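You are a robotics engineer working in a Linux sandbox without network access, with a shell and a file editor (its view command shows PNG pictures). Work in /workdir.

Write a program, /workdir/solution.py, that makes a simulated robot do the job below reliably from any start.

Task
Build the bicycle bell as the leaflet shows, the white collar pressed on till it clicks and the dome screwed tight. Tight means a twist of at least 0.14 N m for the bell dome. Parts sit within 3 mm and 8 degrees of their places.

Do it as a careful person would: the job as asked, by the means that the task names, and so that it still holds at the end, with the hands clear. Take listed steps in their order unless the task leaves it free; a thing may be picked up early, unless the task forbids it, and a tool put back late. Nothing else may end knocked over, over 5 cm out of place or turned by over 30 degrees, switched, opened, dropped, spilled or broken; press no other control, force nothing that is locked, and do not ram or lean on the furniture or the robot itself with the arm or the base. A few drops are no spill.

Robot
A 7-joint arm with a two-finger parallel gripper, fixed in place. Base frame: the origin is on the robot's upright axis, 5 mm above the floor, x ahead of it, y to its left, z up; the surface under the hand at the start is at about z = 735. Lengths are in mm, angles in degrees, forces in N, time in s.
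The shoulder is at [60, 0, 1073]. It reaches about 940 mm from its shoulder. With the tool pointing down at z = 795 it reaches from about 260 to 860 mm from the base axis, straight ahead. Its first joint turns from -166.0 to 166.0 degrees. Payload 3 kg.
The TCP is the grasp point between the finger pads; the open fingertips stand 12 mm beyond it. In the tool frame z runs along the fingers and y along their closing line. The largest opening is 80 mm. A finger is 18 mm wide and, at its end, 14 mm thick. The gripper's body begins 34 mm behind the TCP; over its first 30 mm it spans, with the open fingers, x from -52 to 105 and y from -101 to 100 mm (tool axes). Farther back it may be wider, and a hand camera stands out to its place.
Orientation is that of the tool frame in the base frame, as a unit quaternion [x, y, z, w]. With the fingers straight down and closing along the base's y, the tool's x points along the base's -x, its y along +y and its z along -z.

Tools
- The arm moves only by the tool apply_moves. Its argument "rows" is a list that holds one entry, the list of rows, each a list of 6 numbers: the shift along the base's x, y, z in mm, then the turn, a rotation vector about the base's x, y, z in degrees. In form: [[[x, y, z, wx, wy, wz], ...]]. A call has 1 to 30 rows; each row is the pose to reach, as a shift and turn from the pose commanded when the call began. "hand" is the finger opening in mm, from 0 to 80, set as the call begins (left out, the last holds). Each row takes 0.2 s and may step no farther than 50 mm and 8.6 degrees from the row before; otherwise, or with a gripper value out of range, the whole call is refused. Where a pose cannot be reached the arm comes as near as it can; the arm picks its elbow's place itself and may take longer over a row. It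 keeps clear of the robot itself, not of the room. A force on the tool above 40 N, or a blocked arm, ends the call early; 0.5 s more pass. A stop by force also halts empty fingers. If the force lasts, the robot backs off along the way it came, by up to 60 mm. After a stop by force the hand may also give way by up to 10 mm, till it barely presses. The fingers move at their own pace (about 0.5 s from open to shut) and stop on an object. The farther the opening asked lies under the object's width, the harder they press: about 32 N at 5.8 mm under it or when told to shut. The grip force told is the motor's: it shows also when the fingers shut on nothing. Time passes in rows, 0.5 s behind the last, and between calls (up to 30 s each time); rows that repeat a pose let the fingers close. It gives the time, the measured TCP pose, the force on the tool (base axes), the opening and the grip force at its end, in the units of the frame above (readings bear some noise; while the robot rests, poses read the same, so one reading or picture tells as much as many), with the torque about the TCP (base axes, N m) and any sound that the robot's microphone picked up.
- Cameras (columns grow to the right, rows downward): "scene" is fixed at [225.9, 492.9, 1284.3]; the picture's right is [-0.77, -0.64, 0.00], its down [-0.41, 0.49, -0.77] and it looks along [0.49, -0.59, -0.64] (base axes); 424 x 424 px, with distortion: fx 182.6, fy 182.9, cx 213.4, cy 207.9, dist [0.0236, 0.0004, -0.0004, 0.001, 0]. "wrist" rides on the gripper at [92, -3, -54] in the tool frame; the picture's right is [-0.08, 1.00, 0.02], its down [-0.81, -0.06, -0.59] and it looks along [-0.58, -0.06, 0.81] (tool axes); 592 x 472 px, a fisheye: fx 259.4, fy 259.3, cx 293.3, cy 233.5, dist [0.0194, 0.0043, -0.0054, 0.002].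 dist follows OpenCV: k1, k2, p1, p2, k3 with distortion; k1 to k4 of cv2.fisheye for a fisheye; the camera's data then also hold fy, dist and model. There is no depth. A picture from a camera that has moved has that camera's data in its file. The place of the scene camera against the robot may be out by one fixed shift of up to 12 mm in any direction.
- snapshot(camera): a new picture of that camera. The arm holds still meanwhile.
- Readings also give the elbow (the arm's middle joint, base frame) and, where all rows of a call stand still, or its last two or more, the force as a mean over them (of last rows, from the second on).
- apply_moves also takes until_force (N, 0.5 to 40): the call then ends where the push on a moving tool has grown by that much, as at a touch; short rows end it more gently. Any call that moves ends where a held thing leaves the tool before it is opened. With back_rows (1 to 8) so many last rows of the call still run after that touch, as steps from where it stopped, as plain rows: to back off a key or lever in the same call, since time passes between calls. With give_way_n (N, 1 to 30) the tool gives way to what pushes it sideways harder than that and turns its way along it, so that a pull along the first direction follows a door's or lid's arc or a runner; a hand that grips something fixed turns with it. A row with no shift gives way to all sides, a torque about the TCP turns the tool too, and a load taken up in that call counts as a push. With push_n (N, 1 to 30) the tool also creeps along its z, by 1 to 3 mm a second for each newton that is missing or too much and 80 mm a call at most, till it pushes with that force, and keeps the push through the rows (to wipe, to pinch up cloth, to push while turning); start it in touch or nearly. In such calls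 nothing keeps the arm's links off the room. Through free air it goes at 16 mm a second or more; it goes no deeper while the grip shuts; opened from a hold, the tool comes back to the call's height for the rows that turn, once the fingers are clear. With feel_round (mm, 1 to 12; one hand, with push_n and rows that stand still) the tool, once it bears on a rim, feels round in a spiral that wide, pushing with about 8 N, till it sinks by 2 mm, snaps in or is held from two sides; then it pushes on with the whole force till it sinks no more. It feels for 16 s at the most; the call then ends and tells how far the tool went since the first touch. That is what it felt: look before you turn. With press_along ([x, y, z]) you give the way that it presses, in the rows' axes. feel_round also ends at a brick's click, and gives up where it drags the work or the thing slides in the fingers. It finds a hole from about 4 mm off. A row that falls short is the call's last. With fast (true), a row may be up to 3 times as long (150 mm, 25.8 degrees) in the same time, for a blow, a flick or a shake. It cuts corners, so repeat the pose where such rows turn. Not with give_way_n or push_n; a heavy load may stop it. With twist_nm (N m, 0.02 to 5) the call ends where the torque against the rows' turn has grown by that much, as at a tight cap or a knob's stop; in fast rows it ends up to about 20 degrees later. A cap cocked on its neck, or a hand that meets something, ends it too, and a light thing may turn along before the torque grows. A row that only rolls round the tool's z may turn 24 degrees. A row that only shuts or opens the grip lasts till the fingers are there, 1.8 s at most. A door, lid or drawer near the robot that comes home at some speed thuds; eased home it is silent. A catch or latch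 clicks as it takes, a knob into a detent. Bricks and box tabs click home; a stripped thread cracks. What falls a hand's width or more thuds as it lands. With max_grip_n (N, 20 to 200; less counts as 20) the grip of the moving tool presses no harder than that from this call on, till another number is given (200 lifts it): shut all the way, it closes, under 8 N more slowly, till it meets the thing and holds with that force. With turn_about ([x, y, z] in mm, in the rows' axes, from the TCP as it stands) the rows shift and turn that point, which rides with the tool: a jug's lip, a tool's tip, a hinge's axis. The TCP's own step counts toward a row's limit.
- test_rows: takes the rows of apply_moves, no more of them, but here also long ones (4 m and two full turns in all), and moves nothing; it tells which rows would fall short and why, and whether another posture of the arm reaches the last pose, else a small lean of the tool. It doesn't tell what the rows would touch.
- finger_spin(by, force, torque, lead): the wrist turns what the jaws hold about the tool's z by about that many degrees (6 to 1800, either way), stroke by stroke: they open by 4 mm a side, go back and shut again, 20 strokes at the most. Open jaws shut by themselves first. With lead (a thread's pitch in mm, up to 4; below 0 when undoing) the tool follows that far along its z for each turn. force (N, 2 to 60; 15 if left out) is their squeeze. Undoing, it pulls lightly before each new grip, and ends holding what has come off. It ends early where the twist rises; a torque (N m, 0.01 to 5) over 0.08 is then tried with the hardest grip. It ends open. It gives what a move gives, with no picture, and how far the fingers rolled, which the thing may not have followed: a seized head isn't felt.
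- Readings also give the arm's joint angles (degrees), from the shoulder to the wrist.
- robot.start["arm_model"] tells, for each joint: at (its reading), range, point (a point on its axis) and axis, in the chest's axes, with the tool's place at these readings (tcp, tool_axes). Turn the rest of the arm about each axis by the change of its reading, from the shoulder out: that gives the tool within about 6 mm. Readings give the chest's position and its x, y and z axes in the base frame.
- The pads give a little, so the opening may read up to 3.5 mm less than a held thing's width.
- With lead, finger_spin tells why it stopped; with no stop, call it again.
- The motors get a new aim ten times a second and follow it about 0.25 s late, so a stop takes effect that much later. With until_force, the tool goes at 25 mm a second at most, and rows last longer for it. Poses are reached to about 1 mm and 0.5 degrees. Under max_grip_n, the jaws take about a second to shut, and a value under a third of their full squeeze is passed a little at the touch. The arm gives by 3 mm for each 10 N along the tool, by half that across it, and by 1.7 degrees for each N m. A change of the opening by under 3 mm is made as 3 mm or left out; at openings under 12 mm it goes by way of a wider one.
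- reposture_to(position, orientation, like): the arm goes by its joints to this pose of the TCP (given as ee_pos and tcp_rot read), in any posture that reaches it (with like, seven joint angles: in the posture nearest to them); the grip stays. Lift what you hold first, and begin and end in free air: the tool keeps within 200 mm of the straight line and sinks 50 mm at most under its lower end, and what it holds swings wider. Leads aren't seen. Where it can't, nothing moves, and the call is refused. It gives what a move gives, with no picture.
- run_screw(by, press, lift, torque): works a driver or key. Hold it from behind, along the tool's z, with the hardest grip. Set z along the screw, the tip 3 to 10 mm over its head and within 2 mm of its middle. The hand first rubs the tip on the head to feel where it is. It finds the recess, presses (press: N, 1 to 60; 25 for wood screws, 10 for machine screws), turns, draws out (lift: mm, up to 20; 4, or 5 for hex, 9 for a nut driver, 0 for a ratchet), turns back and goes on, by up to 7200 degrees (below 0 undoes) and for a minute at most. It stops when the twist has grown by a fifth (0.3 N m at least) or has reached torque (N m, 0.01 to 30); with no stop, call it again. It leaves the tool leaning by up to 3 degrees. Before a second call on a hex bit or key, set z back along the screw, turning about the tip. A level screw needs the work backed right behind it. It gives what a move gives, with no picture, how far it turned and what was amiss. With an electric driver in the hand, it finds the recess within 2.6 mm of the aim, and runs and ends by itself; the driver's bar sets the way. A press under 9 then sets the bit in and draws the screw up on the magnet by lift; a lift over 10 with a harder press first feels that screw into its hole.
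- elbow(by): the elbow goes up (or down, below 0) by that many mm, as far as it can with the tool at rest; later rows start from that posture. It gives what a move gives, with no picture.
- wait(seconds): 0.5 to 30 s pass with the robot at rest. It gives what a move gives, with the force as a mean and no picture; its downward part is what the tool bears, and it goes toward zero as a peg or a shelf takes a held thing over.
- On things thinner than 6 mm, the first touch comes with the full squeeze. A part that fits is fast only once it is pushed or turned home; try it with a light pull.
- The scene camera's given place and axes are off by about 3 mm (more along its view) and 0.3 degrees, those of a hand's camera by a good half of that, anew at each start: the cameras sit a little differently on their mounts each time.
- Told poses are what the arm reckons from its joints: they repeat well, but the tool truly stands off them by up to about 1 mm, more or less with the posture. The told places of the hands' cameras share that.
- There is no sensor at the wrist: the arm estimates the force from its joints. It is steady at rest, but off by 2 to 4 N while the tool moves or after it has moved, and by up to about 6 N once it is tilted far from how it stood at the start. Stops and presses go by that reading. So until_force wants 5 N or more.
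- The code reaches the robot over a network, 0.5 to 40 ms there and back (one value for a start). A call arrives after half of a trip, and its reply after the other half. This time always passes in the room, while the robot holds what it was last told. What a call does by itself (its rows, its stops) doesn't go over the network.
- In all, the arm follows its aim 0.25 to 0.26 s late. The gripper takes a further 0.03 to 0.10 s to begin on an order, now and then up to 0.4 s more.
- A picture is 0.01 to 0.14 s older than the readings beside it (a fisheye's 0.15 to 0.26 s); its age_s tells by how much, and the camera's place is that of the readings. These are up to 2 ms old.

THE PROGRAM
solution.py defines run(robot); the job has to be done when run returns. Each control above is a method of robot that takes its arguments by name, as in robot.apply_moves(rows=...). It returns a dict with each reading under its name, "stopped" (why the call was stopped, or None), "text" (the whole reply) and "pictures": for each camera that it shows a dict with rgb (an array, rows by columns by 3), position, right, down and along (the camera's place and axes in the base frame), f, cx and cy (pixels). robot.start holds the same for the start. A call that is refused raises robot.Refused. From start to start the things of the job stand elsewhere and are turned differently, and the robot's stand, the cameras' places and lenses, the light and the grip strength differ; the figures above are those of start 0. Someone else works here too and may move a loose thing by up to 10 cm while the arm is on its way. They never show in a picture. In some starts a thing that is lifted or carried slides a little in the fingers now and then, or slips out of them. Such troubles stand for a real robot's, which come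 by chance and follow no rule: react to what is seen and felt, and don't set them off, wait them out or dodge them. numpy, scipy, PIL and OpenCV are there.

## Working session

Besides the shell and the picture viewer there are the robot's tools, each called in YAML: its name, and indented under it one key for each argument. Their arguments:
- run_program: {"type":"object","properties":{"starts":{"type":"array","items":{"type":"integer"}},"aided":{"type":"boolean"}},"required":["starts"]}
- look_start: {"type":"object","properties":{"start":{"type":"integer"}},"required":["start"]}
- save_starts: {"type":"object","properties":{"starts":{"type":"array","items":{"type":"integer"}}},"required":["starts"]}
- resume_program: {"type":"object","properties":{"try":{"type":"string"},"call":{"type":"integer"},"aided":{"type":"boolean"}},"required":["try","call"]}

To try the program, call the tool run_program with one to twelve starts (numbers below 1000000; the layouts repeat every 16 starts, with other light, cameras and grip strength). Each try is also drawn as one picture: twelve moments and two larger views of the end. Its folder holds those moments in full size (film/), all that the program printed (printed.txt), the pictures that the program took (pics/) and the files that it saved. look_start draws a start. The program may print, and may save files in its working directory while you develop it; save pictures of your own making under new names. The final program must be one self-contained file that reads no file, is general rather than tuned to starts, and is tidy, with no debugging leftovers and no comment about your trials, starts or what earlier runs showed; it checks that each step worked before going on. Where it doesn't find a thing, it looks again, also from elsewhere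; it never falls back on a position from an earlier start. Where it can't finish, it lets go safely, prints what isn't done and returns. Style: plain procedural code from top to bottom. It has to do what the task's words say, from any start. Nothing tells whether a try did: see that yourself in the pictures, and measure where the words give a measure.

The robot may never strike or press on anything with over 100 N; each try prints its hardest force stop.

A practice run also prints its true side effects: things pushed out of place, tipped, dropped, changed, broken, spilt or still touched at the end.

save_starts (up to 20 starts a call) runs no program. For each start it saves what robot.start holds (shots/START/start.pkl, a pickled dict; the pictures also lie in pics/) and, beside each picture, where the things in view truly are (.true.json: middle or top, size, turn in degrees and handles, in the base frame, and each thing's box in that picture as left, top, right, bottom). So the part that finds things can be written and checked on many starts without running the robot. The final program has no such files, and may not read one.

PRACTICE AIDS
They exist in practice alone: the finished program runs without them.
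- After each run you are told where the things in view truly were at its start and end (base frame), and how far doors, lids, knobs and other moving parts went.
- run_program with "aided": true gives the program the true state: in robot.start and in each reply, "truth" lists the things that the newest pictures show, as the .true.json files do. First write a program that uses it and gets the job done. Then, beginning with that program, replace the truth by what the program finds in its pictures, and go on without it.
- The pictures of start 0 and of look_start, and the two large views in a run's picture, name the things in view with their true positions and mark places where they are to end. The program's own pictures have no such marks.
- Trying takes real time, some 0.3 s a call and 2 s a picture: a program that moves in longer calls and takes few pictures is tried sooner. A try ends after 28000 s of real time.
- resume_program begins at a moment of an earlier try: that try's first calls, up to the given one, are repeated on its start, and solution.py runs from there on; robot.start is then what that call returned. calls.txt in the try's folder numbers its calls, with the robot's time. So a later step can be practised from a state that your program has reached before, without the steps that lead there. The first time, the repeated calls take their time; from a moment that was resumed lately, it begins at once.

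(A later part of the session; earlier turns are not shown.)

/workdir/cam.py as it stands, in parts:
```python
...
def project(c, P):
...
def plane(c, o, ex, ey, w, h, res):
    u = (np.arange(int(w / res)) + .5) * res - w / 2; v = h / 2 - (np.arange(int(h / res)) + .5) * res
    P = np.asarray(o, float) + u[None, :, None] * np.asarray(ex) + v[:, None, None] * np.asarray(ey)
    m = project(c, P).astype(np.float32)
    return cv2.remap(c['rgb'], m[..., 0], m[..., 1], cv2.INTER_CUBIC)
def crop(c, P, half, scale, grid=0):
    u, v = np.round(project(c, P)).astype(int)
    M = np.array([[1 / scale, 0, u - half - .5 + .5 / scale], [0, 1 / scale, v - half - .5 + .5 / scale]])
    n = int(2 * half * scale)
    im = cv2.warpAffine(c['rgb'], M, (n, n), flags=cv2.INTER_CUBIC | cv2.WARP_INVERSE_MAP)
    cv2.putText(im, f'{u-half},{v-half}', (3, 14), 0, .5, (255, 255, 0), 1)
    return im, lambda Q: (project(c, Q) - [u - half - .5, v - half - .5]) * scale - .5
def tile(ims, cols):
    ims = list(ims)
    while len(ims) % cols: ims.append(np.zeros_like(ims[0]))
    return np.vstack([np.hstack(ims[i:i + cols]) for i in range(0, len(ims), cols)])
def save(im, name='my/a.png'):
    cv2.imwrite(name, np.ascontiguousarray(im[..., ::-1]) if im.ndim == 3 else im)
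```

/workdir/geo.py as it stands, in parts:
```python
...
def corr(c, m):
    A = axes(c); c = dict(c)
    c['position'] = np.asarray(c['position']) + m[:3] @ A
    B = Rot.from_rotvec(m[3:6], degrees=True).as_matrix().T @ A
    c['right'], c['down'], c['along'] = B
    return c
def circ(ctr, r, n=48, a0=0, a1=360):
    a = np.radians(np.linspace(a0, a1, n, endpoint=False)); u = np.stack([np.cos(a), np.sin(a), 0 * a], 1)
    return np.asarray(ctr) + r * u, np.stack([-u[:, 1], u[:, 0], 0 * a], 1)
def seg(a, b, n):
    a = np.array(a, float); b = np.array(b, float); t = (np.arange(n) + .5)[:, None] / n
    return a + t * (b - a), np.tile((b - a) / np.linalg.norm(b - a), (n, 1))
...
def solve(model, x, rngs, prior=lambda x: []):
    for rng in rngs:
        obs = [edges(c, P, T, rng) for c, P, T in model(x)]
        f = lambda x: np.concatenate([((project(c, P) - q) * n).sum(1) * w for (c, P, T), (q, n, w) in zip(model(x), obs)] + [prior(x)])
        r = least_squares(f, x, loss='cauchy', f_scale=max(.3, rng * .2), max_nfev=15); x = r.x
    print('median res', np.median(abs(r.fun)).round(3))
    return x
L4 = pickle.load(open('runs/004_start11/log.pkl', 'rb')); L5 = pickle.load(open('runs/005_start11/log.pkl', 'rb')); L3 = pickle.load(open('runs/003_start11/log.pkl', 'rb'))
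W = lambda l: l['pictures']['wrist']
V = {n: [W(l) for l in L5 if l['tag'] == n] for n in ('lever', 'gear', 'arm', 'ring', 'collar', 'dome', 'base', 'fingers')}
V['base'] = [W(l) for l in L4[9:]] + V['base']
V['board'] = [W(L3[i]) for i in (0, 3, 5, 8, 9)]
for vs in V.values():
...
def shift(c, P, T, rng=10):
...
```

```bash
cd /workdir; cat > rep.py <<'E'
from geo import *
L=pickle.load(open('runs/006_start11/log.pkl','rb'))
P=np.array([[628.5,322.7,826],[690,234,774],[602,149,771],[644,434,772],[631,495,776],[532,466,768],[589,204,771]],float)
H=[60,14,12,16,20,24,12]
def loc(c,c0,k):
    u0=project(c0,P[k]); u=project(c,P[k]); h=H[k]
    g=lambda c,u:cv2.getRectSubPix(cv2.cvtColor(c['rgb'],cv2.COLOR_RGB2GRAY).astype(np.float32),(2*h,2*h),tuple(u))
    M=np.eye(2,3,dtype=np.float32)
    try: cv2.findTransformECC(g(c0,u0),g(c,u),M,cv2.MOTION_TRANSLATION,(3,100,1e-6),None,3)
    except: return np.array([np.nan]*2)
    return M[:,2]
for l in L:
    print(str(l['tag']).ljust(16),np.array([loc(W(l),W(L[1]),k) for k in (0,1,3)]).ravel().round(1),l['ee_pos'],np.round(np.array(l['joint angles'])-L[1]['joint angles'],1), np.round(W(l)['position']-W(L[1])['position'],1))
E
python rep.py
```

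```text
(0, 0, 20, 0)    [-2.4  1.8 -0.8  1.3 -1.   1.3] [658.7, 327.8, 879.9] [ 0.  -0.1 -0.1  0.   0.  -0.2  0. ] [ 0.6 -0.3  0.5]
w                [ 0. -0. -0.  0.  0.  0.] [657.9, 328.0, 879.3] [0. 0. 0. 0. 0. 0. 0.] [0. 0. 0.]
(0, 0, -15, 0)   [-1.8 -2.  -0.9 -1.4 -1.4 -1.8] [657.5, 328.3, 878.5] [-0.1  0.   0.1  0.  -0.1  0.   0.1] [-0.1  0.  -0.7]
w                [-0.8  0.4 -0.1  0.3 -0.5  0.1] [657.9, 328.6, 879.0] [-0.1  0.   0.1 -0.1 -0.1  0.   0.1] [ 0.3  0.1 -0.2]
(20, 0, 0, 0)    [ 1.6  0.2  1.1  0.3  1.1 -0.1] [658.0, 328.5, 879.9] [-0.1 -0.2  0.1  0.3 -0.5 -0.5  0.1] [-0.2  0.1 -0.1]
w                [-0.3 -0.1 -0.1 -0.1 -0.1 -0.3] [658.0, 328.5, 879.8] [-0.1 -0.2  0.1  0.2 -0.5 -0.4  0.1] [-0.2  0.1 -0.1]
(-20, 0, 0, 0)   [2.2 1.9 1.1 1.1 1.6 1.2] [658.6, 329.1, 880.1] [-0.5  0.   0.5 -0.3 -0.4  0.2 -0.1] [0.7 0.3 0.7]
w                [-0.3  0.1 -0.1  0.  -0.2 -0.3] [658.4, 328.7, 879.8] [-0.4  0.   0.5 -0.1 -0.4  0.   0. ] [0.4 0.1 0.4]
(0, 20, 0, 0)    [ 0.7 -2.1  1.  -1.3 -0.  -2. ] [658.2, 329.8, 879.1] [-0.5  0.1  0.7 -0.2 -0.5  0.   0.1] [ 0.2  1.  -0.2]
w                [-0.6  0.  -0.3 -0.  -0.4 -0.3] [658.4, 329.6, 879.2] [-0.5  0.1  0.6 -0.3 -0.6  0.1  0.1] [ 0.3  0.9 -0.1]
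(0, -20, 0, 0)   [ 0.7 -1.   0.9 -0.8  0.4 -0.9] [658.1, 328.4, 880.4] [-0.7 -0.1  0.8 -0.1 -0.7  0.2  0.1] [ 0.3 -0.3  1.2]
w                [-0.7  0.3 -0.2  0.2 -0.3  0. ] [658.2, 328.2, 880.5] [-0.7 -0.2  0.8 -0.1 -0.7  0.1  0.1] [ 0.3 -0.5  1.4]
(0, 0, 0, 10)    [ 1.1  0.7 -0.3 -1.1 -0.5  1.9] [658.1, 328.8, 880.4] [-0.6 -0.2  0.8  0.  -1.2 -0.1  0.9] [0.  1.2 0.9]
w                [-0.1  0.3  0.1  0.1 -0.2  0. ] [658.2, 328.7, 880.3] [-0.6 -0.2  0.8  0.  -1.3 -0.1  0.8] [0.1 0.8 0.8]
(0, 0, 0, -10)   [-0.5  0.3 -0.1  0.4 -0.  -0.2] [657.9, 328.5, 879.6] [-1.  -0.1  1.2 -0.2 -1.2  0.2  0.5] [0.1 0.2 0.6]
w                [-0.6  0.1 -0.3  0.  -0.3 -0.1] [657.9, 328.5, 879.6] [-1.  -0.1  1.2 -0.2 -1.2  0.2  0.5] [0.1 0.1 0.6]
(0, 0, 20, 0)    [0.2 4.  0.  2.7 1.  3. ] [657.9, 329.8, 881.6] [-1.1 -0.2  1.4 -0.3 -1.3  0.5  0.7] [0.3 1.5 2.4]
w                [ 0.2  0.4  0.4  0.  -0.2  0. ] [657.6, 329.6, 881.1] [-1.1 -0.2  1.4 -0.3 -1.3  0.4  0.6] [0.1 1.3 1.9]
(0, 0, -15, 0)   [-1.   0.6 -0.6  0.4 -0.5 -0. ] [658.1, 329.0, 879.6] [-1.3 -0.2  1.5  0.1 -1.1 -0.4  0.8] [0.1 1.  0.1]
w                [-0.5  0.  -0.2  0.  -0.3 -0.2] [657.8, 329.2, 878.9] [-1.3 -0.2  1.5  0.2 -1.1 -0.5  0.8] [-0.4  0.9 -0.7]
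(20, 0, 0, 0)    [-2.5 -1.5 -1.6 -1.1 -1.4 -1.5] [658.2, 328.3, 880.0] [-1.3 -0.1  1.5 -0.2 -1.6  0.1  1.1] [0.4 0.5 1. ]
w                [-0.9  0.6 -0.5  0.3 -0.5  0. ] [658.4, 328.4, 880.2] [-1.3 -0.1  1.5 -0.3 -1.6  0.3  1.1] [0.6 0.5 1.2]
(-20, 0, 0, 0)   [1.4 2.2 0.9 1.3 1.  1.6] [657.6, 329.2, 880.4] [-0.1  0.   0.2 -0.2 -0.5  0.4 -0.1] [-0.1  0.6  1.1]
w                [ 0.   0.2  0.2  0.1 -0.1 -0. ] [657.5, 329.2, 879.7] [-0.1  0.   0.2 -0.2 -0.5  0.2  0. ] [-0.1  0.9  0.5]
(0, 20, 0, 0)    [ 1.4  0.3  0.8 -0.1  0.4  0. ] [658.0, 329.4, 880.3] [-0.3  0.   0.4 -0.2 -0.6  0.2  0.2] [0.2 1.1 0.9]
w                [ 0.1  0.5  0.   0.1 -0.   0.1] [657.9, 329.5, 880.2] [-0.2  0.   0.4 -0.3 -0.6  0.3  0.2] [0.2 1.2 0.9]
(0, -20, 0, 0)   [ 0.4  1.6  0.5  0.8 -0.1  0.7] [659.2, 328.0, 880.9] [-0.5  0.   0.5 -0.3 -0.8  0.4  0.2] [ 0.9 -0.4  1.5]
w                [-0.4  0.  -0.  -0.   0.  -0.3] [659.0, 328.4, 880.8] [-0.5  0.   0.5 -0.3 -0.7  0.3  0.1] [ 0.7 -0.2  1.4]
(0, 0, 0, 10)    [ 0.8 -0.3  0.5 -0.7  0.1 -0. ] [658.5, 328.8, 879.5] [-0.6  0.1  0.7 -0.3 -0.9  0.2  0.4] [0.5 0.6 0.5]
w                [-0.4  0.2 -0.3  0.1 -0.2 -0.2] [658.6, 328.8, 879.5] [-0.6  0.1  0.7 -0.3 -0.9  0.2  0.5] [0.5 0.7 0.5]
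(0, 0, 0, -10)   [-2.4  1.2 -0.4  2.  -0.5 -0.6] [658.4, 328.2, 879.8] [-0.9 -0.1  1.  -0.1 -1.1  0.1  0.2] [ 0.5 -0.5  0.5]
w                [-0.4  0.  -0.1  0.1 -0.2 -0.1] [658.2, 328.4, 879.6] [-0.9 -0.1  1.  -0.1 -1.1  0.1  0.4] [ 0.3 -0.1  0.4]
```

```bash
cd /workdir
cat > lib0.py <<'E'
import pickle
import numpy as np
import cv2
from scipy.spatial.transform import Rotation as Rot

S = {}

def note(r):
    S['r'] = r
    S['p'] = np.array(r['ee_pos'], float)
    S['R'] = Rot.from_quat(r['tcp_rot']).as_matrix()
    if r['stopped']: print('STOP', r['clock'], r['stopped'])
    return r

def down(yaw, tilt=0.0):
    return (Rot.from_euler('z', yaw, degrees=True) * Rot.from_euler('y', 180 - tilt, degrees=True)).as_matrix()

def move(robot, p, R=None, step=30.0, astep=5.0, hold=0, gain=1.0, **kw):
    R = S['R'] if R is None else R
    d = (np.array(p, float) - S['p']) * gain
    w = Rot.from_matrix(R @ S['R'].T).as_rotvec(degrees=True) * gain
    n = int(max(1, np.ceil(np.linalg.norm(d) / step), np.ceil(np.linalg.norm(w) / astep), np.ceil(np.sqrt(np.linalg.norm(d) / 3))))
    n = min(n, 30 - hold)
    rows = [list(map(float, np.r_[d, w] * (1 - np.cos(np.pi * (i + 1) / n)) / 2)) for i in range(n)]
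    rows += [rows[-1]] * hold
    return note(robot.apply_moves(rows=[rows], **kw))

def err(p, R):
    return np.r_[S['p'] - p, Rot.from_matrix(S['R'] @ R.T).as_rotvec(degrees=True)].round(2).tolist()
E
cat > ex1.py <<'E'
def run(robot):
    note(robot.start)
    b = np.array([619.0, 320.0, 758.0]); a = np.radians(-77)
    ex = np.array([np.cos(a), np.sin(a), 0]); ey = np.array([-np.sin(a), np.cos(a), 0]); ez = np.array([0, 0, 1.0])
    log = []
    def shot(tag, p, R, **kw):
        r = move(robot, p, R, **kw)
        note(robot.wait(seconds=1.2))
        log.append(dict(S['r'], tag=tag, **robot.snapshot(camera='wrist')))
    R = down(13)
    for k in range(6):
        p = b + [150, 160, 140][k % 3] * ez + [-60, 30, -100][k % 3] * ex - 60 * ey
        out = []
        for i in range(6):
            r = move(robot, p, R, hold=4, gain=1 if i == 0 else [0.9, 0.5][k // 3]); out.append(np.round(err(p, R)[:3], 1).tolist())
        print(out, err(p, R)[3:])
    parts = dict(lever=[532, 466, 772], gear=[644, 434, 770], arm=[631, 495, 775], ring=[602, 149, 770], collar=[690, 234, 772], dome=[732, 149, 775], base=[629, 322, 838])
    for name, q in parts.items():
        q = np.array(q, float)
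        move(robot, np.r_[S['p'][:2], 900], down(13)); move(robot, np.r_[q[:2], 900], down(13), hand=40)
        for yaw, d, h, t in ((13, 75, 45, 0), (13, 30, 30, 0), (13, 22, 28, 0), (53, 30, 45, 0), (-27, 30, 45, 0), (13, 0, 35, 22)):
            R = down(yaw, t)
            shot(name, q + h * ez - R[:, 0] * d, R)
    for yaw in (73, 133, 170, 50, -47, -85):
        R = down(yaw)
        shot(name, q + 35 * ez - R[:, 0] * 20, R)
    R = down(13)
    move(robot, np.r_[S['p'][:2], 900], R)
    for w in (80, 40, 19, 0):
        shot('fingers', b - 190 * ey + 130 * ez + 100 * ex, down(133), hand=w)
    pickle.dump(log, open('log.pkl', 'wb'))
    p = b - 80 * ey + 60 * ez + 30 * ex
    move(robot, p + 80 * ez, R, hand=13); move(robot, p, R); move(robot, p - 44 * ez, R, hold=4)
    for k in range(14):
        r = note(robot.apply_moves(rows=[[[0, 0, -0.6, 0, 0, 0]] * 4])); print(r['ee_pos'], r['force'], r['wrist_torque'])
    move(robot, p, R)
E
cat lib0.py ex1.py > solution.py
```

```text
(no output)
```

run_program:
  starts: [11]
  aided: true

```text
start 11: the program ran to its end; ended at 326 s after 225 calls; force stops 0; side effects: none; picture: runs/007_start11/film.png
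truly, at the start (base frame, mm): thumb lever middle [532.0, 466.0, 772.0], turned -122.0 degrees; gear wheel middle [644.0, 434.0, 770.0], turned -78.0 degrees; striker arm middle [631.0, 495.0, 775.0], turned -107.0 degrees; bell dome middle [732.0, 149.0, 769.0], turned -141.0 degrees; bell stand middle [629.0, 322.0, 802.0], turned -77.0 degrees; bell kit board middle [619.0, 320.0, 770.0], turned -77.0 degrees
truly, at the end (base frame, mm): thumb lever middle [532.0, 466.0, 772.0], turned -122.0 degrees; gear wheel middle [645.0, 434.0, 770.0], turned -78.0 degrees; striker arm middle [631.0, 495.0, 775.0], turned -107.0 degrees; striker ring middle [589.0, 204.0, 770.0], turned -86.0 degrees; striker ring middle [602.0, 149.0, 770.0], turned 112.0 degrees; bell dome middle [732.0, 149.0, 769.0], turned -141.0 degrees; bell stand middle [629.0, 323.0, 802.0], turned -77.0 degrees; bell kit board middle [619.0, 320.0, 770.0], turned -77.0 degrees; bell leaflet middle [866.0, 314.0, 879.0], turned -76.0 degrees; folded blue t-shirt middle [654.0, -151.0, 798.0], turned -77.0 degrees; folded blue t-shirt middle [655.0, -150.0, 777.0], turned -76.0 degrees; folded blue t-shirt middle [660.0, -157.0, 756.0], turned -79.0 degrees
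[[-0.2, -0.7, -0.4], [0.1, 0.3, 0.6], [0.2, 0.3, -0.6], [-0.2, -0.3, 0.3], [0.1, 0.5, 0.5], [-0.2, -0.2, -0.5]] [0.21, 0.14, 0.1]
[[0.3, -0.1, -0.5], [0.2, -0.1, 0.6], [-0.1, 0.1, -0.5], [-0.2, 0.0, 0.7], [0.0, 0.0, -0.6], [0.0, 0.0, 0.6]] [-0.14, 0.21, -0.26]
[[-0.2, -0.1, -0.2], [-0.2, -0.0, -0.2], [-0.1, -0.1, -0.2], [0.2, 0.2, 0.3], [0.4, 0.1, 0.2], [0.2, 0.2, 0.2]] [-0.09, -0.24, -0.03]
[[0.1, 0.0, -0.7], [0.2, -0.1, 0.5], [0.1, -0.1, 0.5], [0.1, 0.0, -0.7], [0.1, 0.0, -0.7], [-0.0, 0.0, 0.5]] [-0.09, -0.24, -0.37]
[[-0.2, -0.4, -0.1], [-0.2, -0.4, -0.1], [0.3, 0.4, -0.2], [0.3, 0.4, -0.2], [-0.3, -0.6, 0.0], [-0.3, -0.6, 0.1]] [-0.23, -0.03, 0.1]
[[-0.2, 0.5, 0.3], [-0.2, 0.5, 0.3], [-0.2, 0.5, 0.3], [0.2, 0.6, -0.2], [-0.2, -0.2, -0.3], [-0.2, -0.2, -0.3]] [0.09, 0.24, -0.14]
[547.6, 272.4, 772.9] [0.6, -0.2, 1.0] [-0.06, -0.02, 0.22]
[547.6, 272.4, 772.9] [0.5, -0.1, 1.0] [-0.05, -0.03, 0.23]
[547.7, 272.3, 772.0] [0.7, -0.4, 1.3] [0.13, -0.01, 0.26]
[547.7, 272.4, 771.0] [0.9, -0.5, 1.1] [0.06, -0.06, 0.31]
[547.7, 272.4, 771.0] [0.9, -0.5, 1.2] [0.07, -0.06, 0.29]
[547.7, 272.4, 770.7] [1.0, -0.6, 3.2] [0.12, -0.05, 0.33]
[547.7, 272.4, 770.7] [0.7, -0.8, 3.9] [0.14, -0.04, 0.32]
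[547.7, 272.4, 770.7] [-0.1, -1.4, 6.2] [0.18, -0.01, 0.33]
[547.7, 272.4, 770.7] [-0.1, -1.3, 6.2] [0.17, -0.02, 0.34]
[547.7, 272.5, 770.7] [-1.0, -1.9, 8.4] [0.21, 0.0, 0.33]
[547.7, 272.5, 770.6] [-1.6, -2.4, 10.8] [0.22, 0.04, 0.36]
[547.7, 272.5, 770.6] [-1.7, -2.4, 10.8] [0.22, 0.05, 0.33]
[547.8, 272.5, 770.6] [-2.6, -2.9, 13.1] [0.23, 0.07, 0.35]
[547.8, 272.5, 770.6] [-2.6, -2.9, 13.1] [0.24, 0.06, 0.36]
```

```bash
cd /workdir; python - <<'E'
s=open('geo.py').read()
s=s.replace("L4 = pickle.load(open('runs/004_start11/log.pkl', 'rb')); L5 = pickle.load(open('runs/005_start11/log.pkl', 'rb'))","L5 = pickle.load(open('runs/007_start11/log.pkl', 'rb'))")
s=s.replace("V['base'] = [W(l) for l in L4[9:]] + V['base']\n","")
open('geo.py','w').write(s)
E
python - <<'E'
from geo import *
obs=[]
m=np.load('my/m11.npy')
P0=m[6:15].reshape(3,3)
for k,(n,r) in enumerate((('collar',5.9),('ring',6.4))):
    for c in V[n]:
        cc=corr(c,m); obs.append((k,c,project(cc,P0[k])+shift(cc,*circ(P0[k],r),4)))
def far(c,p,half): 
    d=np.asarray(p[:2])-c['position'][:2]; a=np.degrees(np.arctan2(d[1],d[0])); return a-half,a+half
pr=lambda x:np.concatenate([3*(project(corr(c,x),x[6+3*k:9+3*k])-uv) for k,c,uv in obs]+[x[:6]*[.2,.2,.2,2,2,2]])
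model=lambda x:[(corr(c,x),)+circ(x[12:15],x[15],64,*far(c,[629,322],105)) for c in V['base']]
x=solve(model,np.r_[m[:12],628.5,322.5,825,27],[3,2,2,1.5],pr)
print(x); print(pr(x)[:-6]/3)
np.save('my/m11b.npy',x)
a=np.radians(-77);ex=np.array([np.cos(a),np.sin(a),0]);ey=np.array([-np.sin(a),np.cos(a),0]);ez=np.array([0,0,1.])
def grid(im,res,w,h,step=5):
    im=(255*(im/255)**.7).astype(np.uint8)
    for u in np.arange(-100,101,step):
        for v in np.arange(-100,101,step):
            cv2.drawMarker(im,(int((w/2+u)/res),int((h/2-v)/res)),(255,0,0) if u==0 or v==0 else (0,255,0),0,5)
    return im
o=x[12:15]
A=grid(plane(corr(V['base'][0],x),o,ex,ey,60,60,.1),.1,60,60)
B=grid(plane(corr(V['base'][5],x),o,ex,ez,60,60,.1),.1,60,60)
F=crop(V['fingers'][2],np.array(L5[-2]['ee_pos']),75,4)[0]
save(np.hstack([A,B,F]))
E
```

```text
median res 0.184
[  0.07   2.39  -1.95  -0.11  -0.05  -0.11 689.82 234.33 775.22 601.41 149.69 771.78 628.61 322.88 824.38  27.47]
[ 0.37 -0.38  0.06 -0.01 -0.32  0.15 -0.26 -0.12 -0.01  0.03  0.38 -0.02 -1.45 -0.04 -1.17 -0.    0.66  0.24 -0.03 -0.01  0.02 -0.01  1.55 -0.97]
```

View /workdir/my/a.png

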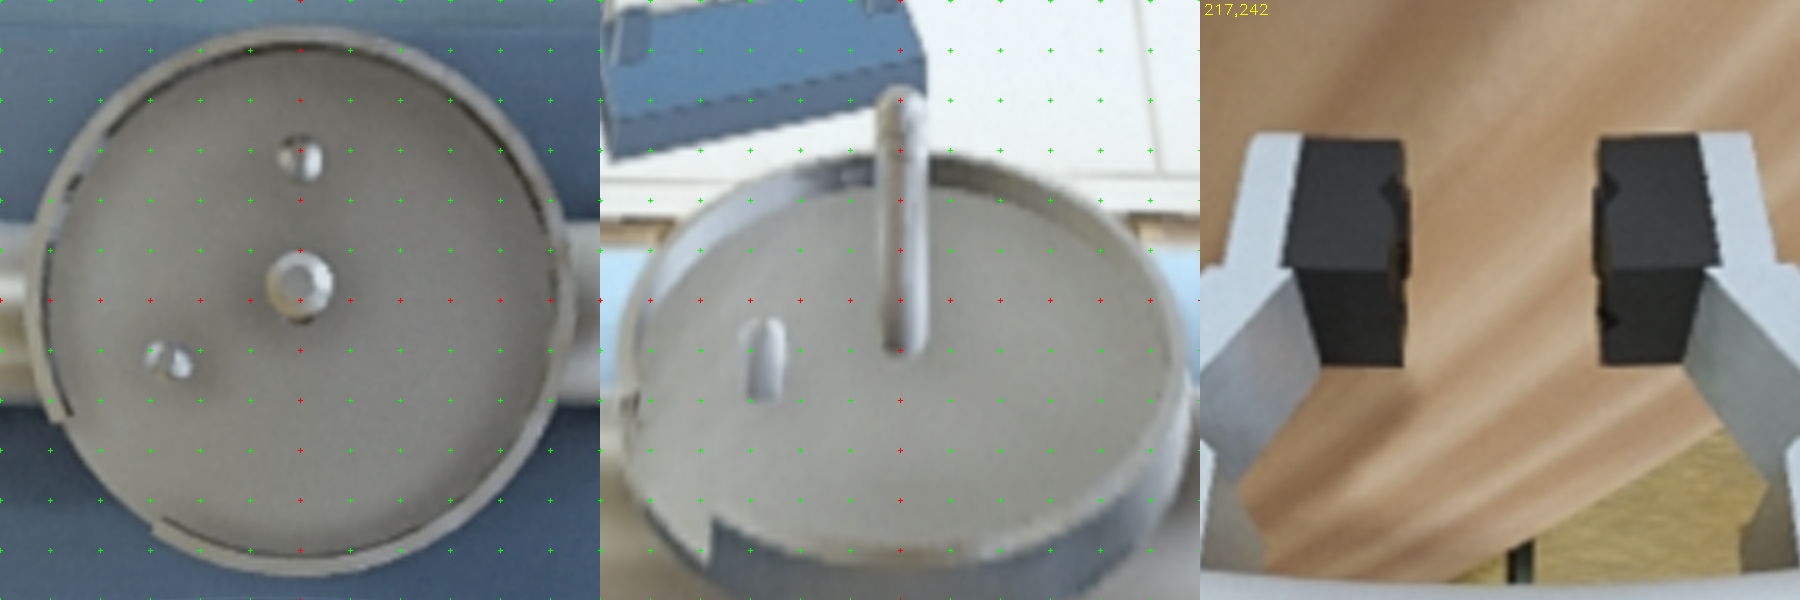

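```bash
cd /workdir; cat >> geo.py <<'E'
def grid(im,res,w,h,step=5,g=.7):
    im=(255*(im/255)**g).astype(np.uint8)
    for u in np.arange(-100,101,step):
        for v in np.arange(-100,101,step):
            cv2.drawMarker(im,(int((w/2+u)/res),int((h/2-v)/res)),(255,0,0) if u==0 or v==0 else (0,255,0),0,5)
    return im
def fr(deg):
    a=np.radians(deg); return np.array([np.cos(a),np.sin(a),0]),np.array([-np.sin(a),np.cos(a),0]),np.array([0,0,1.])
E
python - <<'E'
from geo import *
x=np.load('my/m11b.npy')
C=lambda n,i:corr(V[n][i],x)
def pl(n,i,o,a,b,g=.7): return grid(plane(C(n,i),o,a,b,60,36,.1),.1,60,36,g=g)
ims=[]
ex,ey,ez=fr(-122+60)
o=np.array([532,466,770.])
ims+=[pl('lever',0,o-[0,0,1.5],ex,ey,.45),pl('lever',2,o,ex,ez,.45),pl('lever',5,o,ex,ez,.45)]
ex,ey,ez=fr(-107); o=np.array([631,495,777.])
ims+=[pl('arm',0,o,ex,ey),pl('arm',5,o,ex,ez)]
ex,ey,ez=fr(-77); o=np.array([644.4,434,773.])
ims+=[pl('gear',5,o,ex,ez)]
o=np.array([732,149,768.])
ims+=[pl('dome',5,o,ex,ez),pl('ring',5,x[9:12],ex,ez),pl('base',5,x[12:15]-[0,0,22]+45*ex,ex,ez)]
save(tile(ims,3))
E
```

```text
(no output)
```

View /workdir/my/a.png

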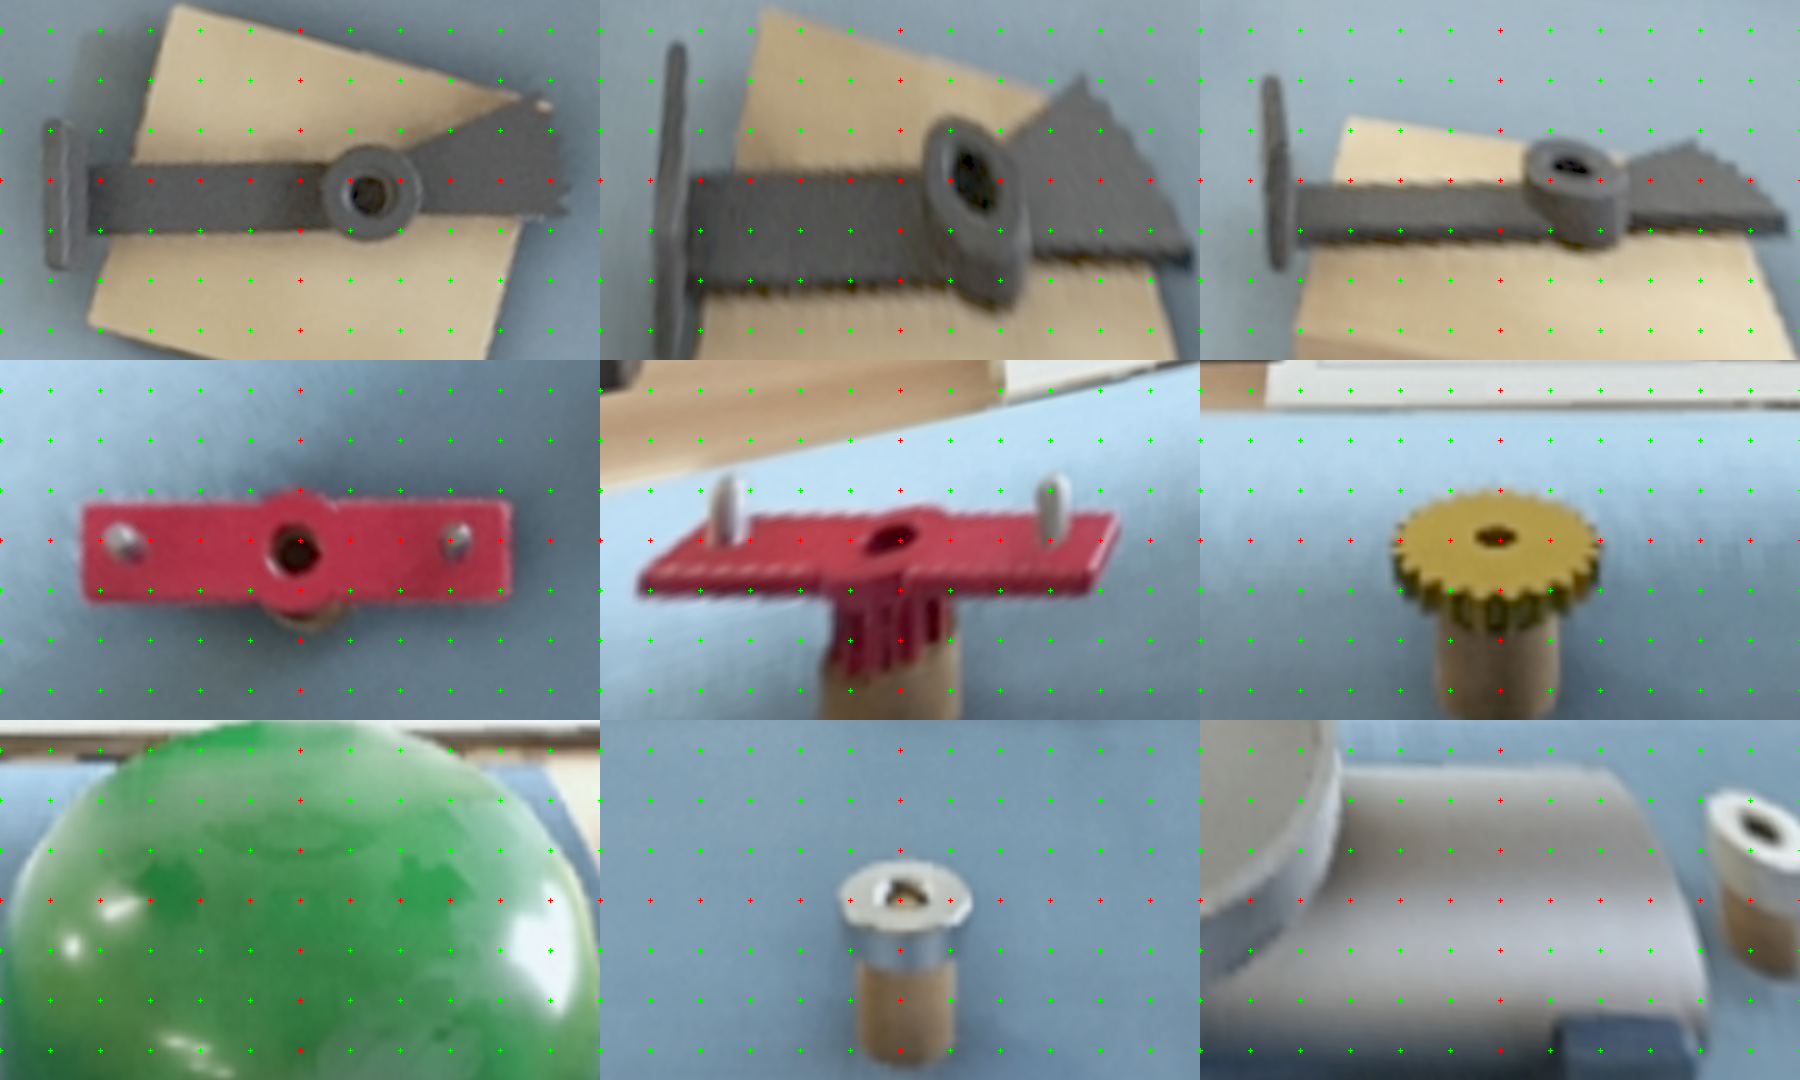

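```bash
cd /workdir
python - <<'E'
from geo import *
x0=np.load('my/m11b.npy')
def cat(*l): return np.vstack([a for a,b in l]),np.vstack([b for a,b in l])
def put(PT,x):
    R=Rot.from_euler('z',x[3],degrees=True).as_matrix(); return PT[0]@R.T+x[:3],PT[1]@R.T
def go(n,f,x,idx=(0,1,2,3,4)):
    print(n,solve(lambda x:[(corr(V[n][i],x0),)+put(f(x),x) for i in idx],np.array(x,float),[4,3,2,1.5]))
go('lever',lambda x:cat(circ([0,0,0],x[4],24),circ([0,0,0],x[5],16)),[533.7,459.4,773,-61,4.5,2.1],range(6))
go('lever',lambda x:cat(seg([-20,x[4],0],[-7,x[4],0],12),seg([-20,-x[4],x[5]],[-7,-x[4],x[5]],12),circ([0,0,x[6]],4.5,24)),[533.7,459.4,769.5,-61,3.5,-1.5,3])
go('gear',lambda x:circ([0,0,0],x[4],16),[644.3,434.4,773,0,2])
go('arm',lambda x:cat(circ([0,0,0],x[4],16),*[seg([a*6,b*x[5],0],[a*21,b*x[5],0],10) for a in(1,-1) for b in (1,-1)],*[seg([a*x[6],-4,0],[a*x[6],4,0],8) for a in (1,-1)]),[630.1,495.7,777,-106.5,2.7,5,21.5])
E
```

```text
median res 0.277
lever [ 533.86  459.18  772.27 -152.07    5.22    2.58]
median res 0.17
lever [533.81 459.63 768.52 -60.62   3.73  -1.7    3.93]
median res 0.175
gear [644.08 434.42 773.87   7.39   2.19]
median res 0.245
arm [ 630.14  495.82  777.38 -106.73    2.71    4.86   21.43]
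```

```bash
cd /workdir; cat > ex2.py <<'E'
EZ = np.array([0, 0, 1.0]); TIP = 12.5; B = 758.0; F = 820.4
BASE = np.array([628.6, 322.9]); EX = np.array([np.cos(np.radians(-77)), np.sin(np.radians(-77))]); EY = np.array([-EX[1], EX[0]])
log = []
def snap(robot, tag):
    note(robot.wait(seconds=0.5))
    log.append(dict(S['r'], tag=tag, **robot.snapshot(camera='wrist')))
    pickle.dump(log, open('log.pkl', 'wb'))
    print('  truth', tag, [(t['centre'], t['yaw'], t['tilt'], t['foot_top_z']) for t in log[-1]['truth'] if tag.split()[0] in t['name']])
def align(robot, p, R, ztol=1.0):
    move(robot, p, R, hold=4)
    for i in range(8):
        e = S['p'] - p
        if np.hypot(*e[:2]) < 0.3 + 0.03 * i and abs(e[2]) < ztol: break
        move(robot, p, R, hold=3, gain=0.8)
    print('  aligned', i, err(p, R))
def travel(robot, xy, R, **kw):
    move(robot, np.r_[S['p'][:2], 880]); move(robot, np.r_[xy, 880], R, **kw)
def pick(robot, name, xy, tip, yaw, w, back=0):
    R = down(yaw); g = np.r_[xy, tip + TIP] + back * R[:, 0]
    travel(robot, g[:2], R, hand=w + 10)
    move(robot, g + 15 * EZ, R); align(robot, g, R, 0.6)
    snap(robot, name + ' before')
    r = note(robot.apply_moves(rows=[[[0] * 6] * 7], hand=0, max_grip_n=30))
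    print(name, 'gripped', r['grip_width'], r['grasp_force'], r['force'], err(g, R))
    off = R.T @ (np.r_[xy, tip] - S['p']); off[1] = 0
    move(robot, g + 15 * EZ, R); snap(robot, name + ' lifted')
    return off
def place(robot, name, off, xy, tip, above, yaw, w, fmax=6):
    R = down(yaw); g = np.r_[xy, tip] - R @ off
    travel(robot, g[:2], R)
    align(robot, g + above * EZ, R); snap(robot, name + ' above')
    f0 = np.array(S['r']['force'])
    for k in range(45):
        e = g - S['p']
        r = note(robot.apply_moves(rows=[[[0.4 * e[0] * (k < 3), 0.4 * e[1] * (k < 3), -0.9, 0, 0, 0]] * 2]))
        f = np.array(r['force']) - f0
        print('   ', np.round(S['p'] - g, 1), f.round(1), r.get('sound', ''), [l for l in r['text'].split('\n') if 'click' in l])
        if f[2] > fmax or S['p'][2] < g[2] + .3: break
    snap(robot, name + ' down')
    if w is None: return
    if f[2] > 3: note(robot.apply_moves(rows=[[[0, 0, 0.3 * f[2] - 0.5, 0, 0, 0]] * 2]))
    note(robot.apply_moves(rows=[[[0] * 6] * 3], hand=w + 6))
    move(robot, S['p'] + 30 * EZ, R); move(robot, S['p'] - 20 * R[:, 0], R); snap(robot, name + ' placed')
def run(robot):
    note(robot.start)
    move(robot, [500, 400, 950], down(13))
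    off = pick(robot, 'lever', [533.8, 459.5], 769.2, -60.6, 9, 4)
    place(robot, 'lever', off, BASE - 13 * EX - 6 * EY, F + 2.8, 8, -77 + 61, 9)
    off = pick(robot, 'gear', [644.1, 434.4], 770.5, -57, 19)
    place(robot, 'gear', off, BASE + 14 * EY, F + 3.2, 8, 13, 19)
    off = pick(robot, 'arm', [630.1, 495.8], 773.3, -16.7, 43)
    place(robot, 'arm', off, BASE, F + 6, 26, 13, 43)
E
cat lib0.py ex2.py > solution.py
```

```text
(no output)
```

run_program:
  starts: [11]
  aided: true

```text
start 11: the program ran to its end; ended at 146 s after 133 calls; force stops 0; side effects: none; picture: runs/008_start11/film.png
truly, at the start (base frame, mm): thumb lever middle [532.0, 466.0, 772.0], turned -122.0 degrees; gear wheel middle [644.0, 434.0, 770.0], turned -78.0 degrees; striker arm middle [631.0, 495.0, 775.0], turned -107.0 degrees; bell dome middle [732.0, 149.0, 769.0], turned -141.0 degrees; bell stand middle [629.0, 322.0, 802.0], turned -77.0 degrees; bell kit board middle [619.0, 320.0, 770.0], turned -77.0 degrees
truly, at the end (base frame, mm): thumb lever middle [614.0, 337.0, 826.0], turned -76.0 degrees; gear wheel middle [643.0, 326.0, 823.0], turned -8.0 degrees; striker arm middle [629.0, 322.0, 828.0], turned -77.0 degrees; striker ring middle [589.0, 204.0, 770.0], turned -86.0 degrees; striker ring middle [602.0, 149.0, 770.0], turned 112.0 degrees; retaining collar middle [690.0, 234.0, 772.0], turned 13.0 degrees; bell dome middle [732.0, 149.0, 769.0], turned -141.0 degrees; bell stand middle [629.0, 322.0, 802.0], turned -77.0 degrees; bell kit board middle [619.0, 320.0, 770.0], turned -77.0 degrees; bell leaflet middle [866.0, 314.0, 879.0], turned -76.0 degrees
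0, 0.3, -0.5, 0.1, -0.05, 0.18]
  truth gear lifted [([645.0, 434.0, 786.0], -79.0, 0, [783.0, 789.0])]
  aligned 2 [0.1, 0.31, -0.2, 0.23, 0.03, 0.33]
  truth gear above [([643.0, 326.0, 831.0], -8.0, 1, [828.0, 834.0])]
    [0.  0.1 6.5] [-0.1 -0.1  0.1]  []
    [0.1 0.1 6.8] [-0.2 -0.2  0.5]  []
    [0.1 0.  5.5] [-0.3 -0.7  0.8]  []
    [-0.1 -0.1  4.4] [-0.3 -0.6  0.8]  []
    [0.  0.1 3.4] [-0.5 -0.7  0.9]  []
    [-0.1 -0.1  2.3] [-0.5 -1.1  0.9]  []
    [ 0.  -0.1  2.4] [-0.4 -1.2  1. ]  []
    [ 0.3 -0.3  1.1] [-0.5 -1.2  2. ]  []
    [ 0.3 -0.3  1. ] [-0.9 -1.3  3.8]  []
    [ 0.4 -0.2  1. ] [-1.2 -1.9  5.8]  []
    [ 0.5 -0.2  0.9] [-2.1 -2.6  7.6]  []
  truth gear down [([643.0, 326.0, 825.0], -8.0, 0, [821.0, 828.0])]
  truth gear placed [([643.0, 326.0, 823.0], -8.0, 0, [820.0, 826.0])]
  aligned 2 [0.1, 0.0, 0.3, -0.23, 0.03, 0.15]
  truth arm before [([631.0, 495.0, 775.0], -107.0, 0, [767.0, 783.0])]
arm gripped 41.8 27.0 [1.3, -0.6, -0.3] [0.1, 0.2, 0.1, 0.11, -0.02, 0.15]
  truth arm lifted [([630.0, 495.0, 790.0], -107.0, 0, [782.0, 798.0])]
  aligned 4 [0.06, 0.39, -0.4, 0.1, 0.13, 0.44]
  truth arm above [([629.0, 323.0, 854.0], -77.0, 0, [846.0, 862.0])]
    [-0.3 -0.6 24.6] [0.4 0.3 0.6]  []
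    [ 0.2  0.7 23.8] [-0.1 -0.2  0.7]  []
    [-0.2 -0.3 22.5] [0.5 0.8 0.9]  []
    [-0.  -0.4 22. ] [-0.4  0.5  0.4]  []
    [-0.1 -0.2 21. ] [0.2 0.3 0.4]  []
    [ 0.1 -0.3 19.9] [ 0.4 -0.1  0.4]  []
    [ 0.2 -0.3 19. ] [ 0.6 -0.2  0.5]  []
    [ 0.2 -0.3 19.1] [ 0.5 -0.2  0.3]  []
    [ 0.2 -0.2 17.6] [ 0.9 -0.4  0.1]  []
    [-0.1 -0.2 16.4] [ 0.9 -0.6 -0.1]  []
    [-0.  -0.3 15.2] [ 0.6 -0.5  0. ]  []
    [ 0.2 -0.3 14.5] [ 0.4 -0.4  0. ]  []
    [ 0.2 -0.3 14.5] [ 0.3 -0.4 -0.1]  []
    [ 0.2 -0.3 13.2] [ 0.2 -0.4 -0.1]  []
    [ 0.2 -0.3 12.4] [ 0.4 -0.8  0.2]  []
    [ 0.3 -0.3 11.2] [ 0.3 -0.6  0.4]  []
    [ 0.1 -0.1 10.3] [ 0.3 -0.4  0.1]  []
    [-0.1 -0.3  9.2] [ 0.2 -0.4 -0.1]  []
    [ 0.1 -0.2  8.1] [ 0.2 -0.3  0.3]  []
    [ 0.1 -0.2  8.2] [ 0.2 -0.3  0.2]  []
    [ 0.2 -0.3  6.7] [ 0.  -0.1  0.3]  []
    [ 0.1 -0.2  5.7] [ 0.1 -0.3  0.4]  []
    [-0.  -0.2  4.4] [ 0.  -0.2  0.7]  []
    [-0.  -0.2  4.5] [ 0.  -0.2  0.7]  []
    [ 0.1 -0.2  3.2] [0.  0.1 0.9]  []
    [ 0.2 -0.1  2. ] [-0.2  0.4  0.5]  []
    [ 0.1 -0.3  1. ] [-0.3  0.3  0.7]  []
    [-0.  -0.2  0.1] [-0.3  0.6  0.7]  []
  truth arm down [([629.0, 322.0, 828.0], -77.0, 0, [820.0, 836.0])]
  truth arm placed [([629.0, 322.0, 828.0], -77.0, 0, [820.0, 836.0])]
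```

```bash
cd /workdir; head -24 runs/008_start11/printed.txt; python - <<'E'
from geo import *
L=pickle.load(open('runs/008_start11/log.pkl','rb'))
ims=[]
for l in L:
    if 'before' in l['tag']: continue
    R=Rot.from_quat(l['tcp_rot']).as_matrix()
    ims.append(crop(W(l),[629,322,826] if 'placed' in l['tag'] else np.array(l['ee_pos'])+R@[4,0,12],75,2.4)[0])
save(tile(ims,4))
s=open('ex2.py').read()
s=s[:s.index("    move(robot, [500")]+'''
    off = pick(robot, 'ring', [601.5, 149.5], 768.3, 103, 13)
    place(robot, 'ring', off, BASE - 16 * EX, F + 10.3, 8, 103, 13)
    off = pick(robot, 'ring', [588.9, 204.1], 768.3, 83, 13)
    place(robot, 'ring', off, BASE + 16 * EX, F + 10.3, 8, 103, 13)
    off = pick(robot, 'collar', [689.8, 234.3], 769.5, 118, 12)
    place(robot, 'collar', off, BASE, F + 11.5, 16, 103, 12, 28)
'''
open('ex3.py','w').write(s)
E
cat lib0.py ex3.py > solution.py
```

```text
  aligned 0 [0.26, 0.12, 0.0, 0.26, -0.02, 0.09]
  truth lever before [([532.0, 466.0, 772.0], -122.0, 0, [766.0, 778.0])]
lever gripped 8.4 26.9 [0.3, -0.5, 2.5] [0.26, 0.22, 0.1, 0.26, -0.02, -0.42]
  truth lever lifted [([531.0, 466.0, 787.0], -121.0, 1, [781.0, 793.0])]
  aligned 0 [-0.13, 0.06, -0.2, 0.23, -0.03, 0.26]
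  truth lever above [([614.0, 337.0, 834.0], -76.0, 0, [828.0, 840.0])]
    [-0.1  0.2  6.7] [-0.1  0.1  0.2]  []
    [-0.  -0.   5.7] [-0.1  0.1  0.4]  []
    [-0.2 -0.2  4.7] [0.  0.1 0.4]  []
    [-0.1  0.3  3.7] [0.  0.1 0.5]  []
    [-0.1  0.3  3.9] [0.  0.1 0.6]  []
    [-0.  -0.   2.4] [0.3 0.  0.6]  []
    [-0.1 -0.   1.2] [ 0.6 -0.1  0.7]  []
    [-0.1 -0.   1. ] [0.7 0.1 2.4]  []
    [-0.1 -0.   1. ] [ 0.5 -0.1  3.4]  []
    [-0. -0.  1.] [-0.2 -0.5  5.4]  []
    [-0. -0.  1.] [-0.8 -1.   7.3]  []
  truth lever down [([614.0, 337.0, 827.0], -76.0, 0, [821.0, 833.0])]
  truth lever placed [([614.0, 337.0, 826.0], -76.0, 0, [820.0, 832.0])]
  aligned 6 [0.0, 0.4, -0.4, 0.1, -0.05, -0.33]
  truth gear before [([645.0, 434.0, 770.0], -78.0, 0, [767.0, 773.0])]
gear gripped 17.1 26.7 [-0.3, -1.0, 1.2] [0.0, 0.3, -0.5, 0.1, -0.05, 0.18]
  truth gear lifted [([645.0, 434.0, 786.0], -79.0, 0, [783.0, 789.0])]
  aligned 2 [0.1, 0.31, -0.2, 0.23, 0.03, 0.33]
```

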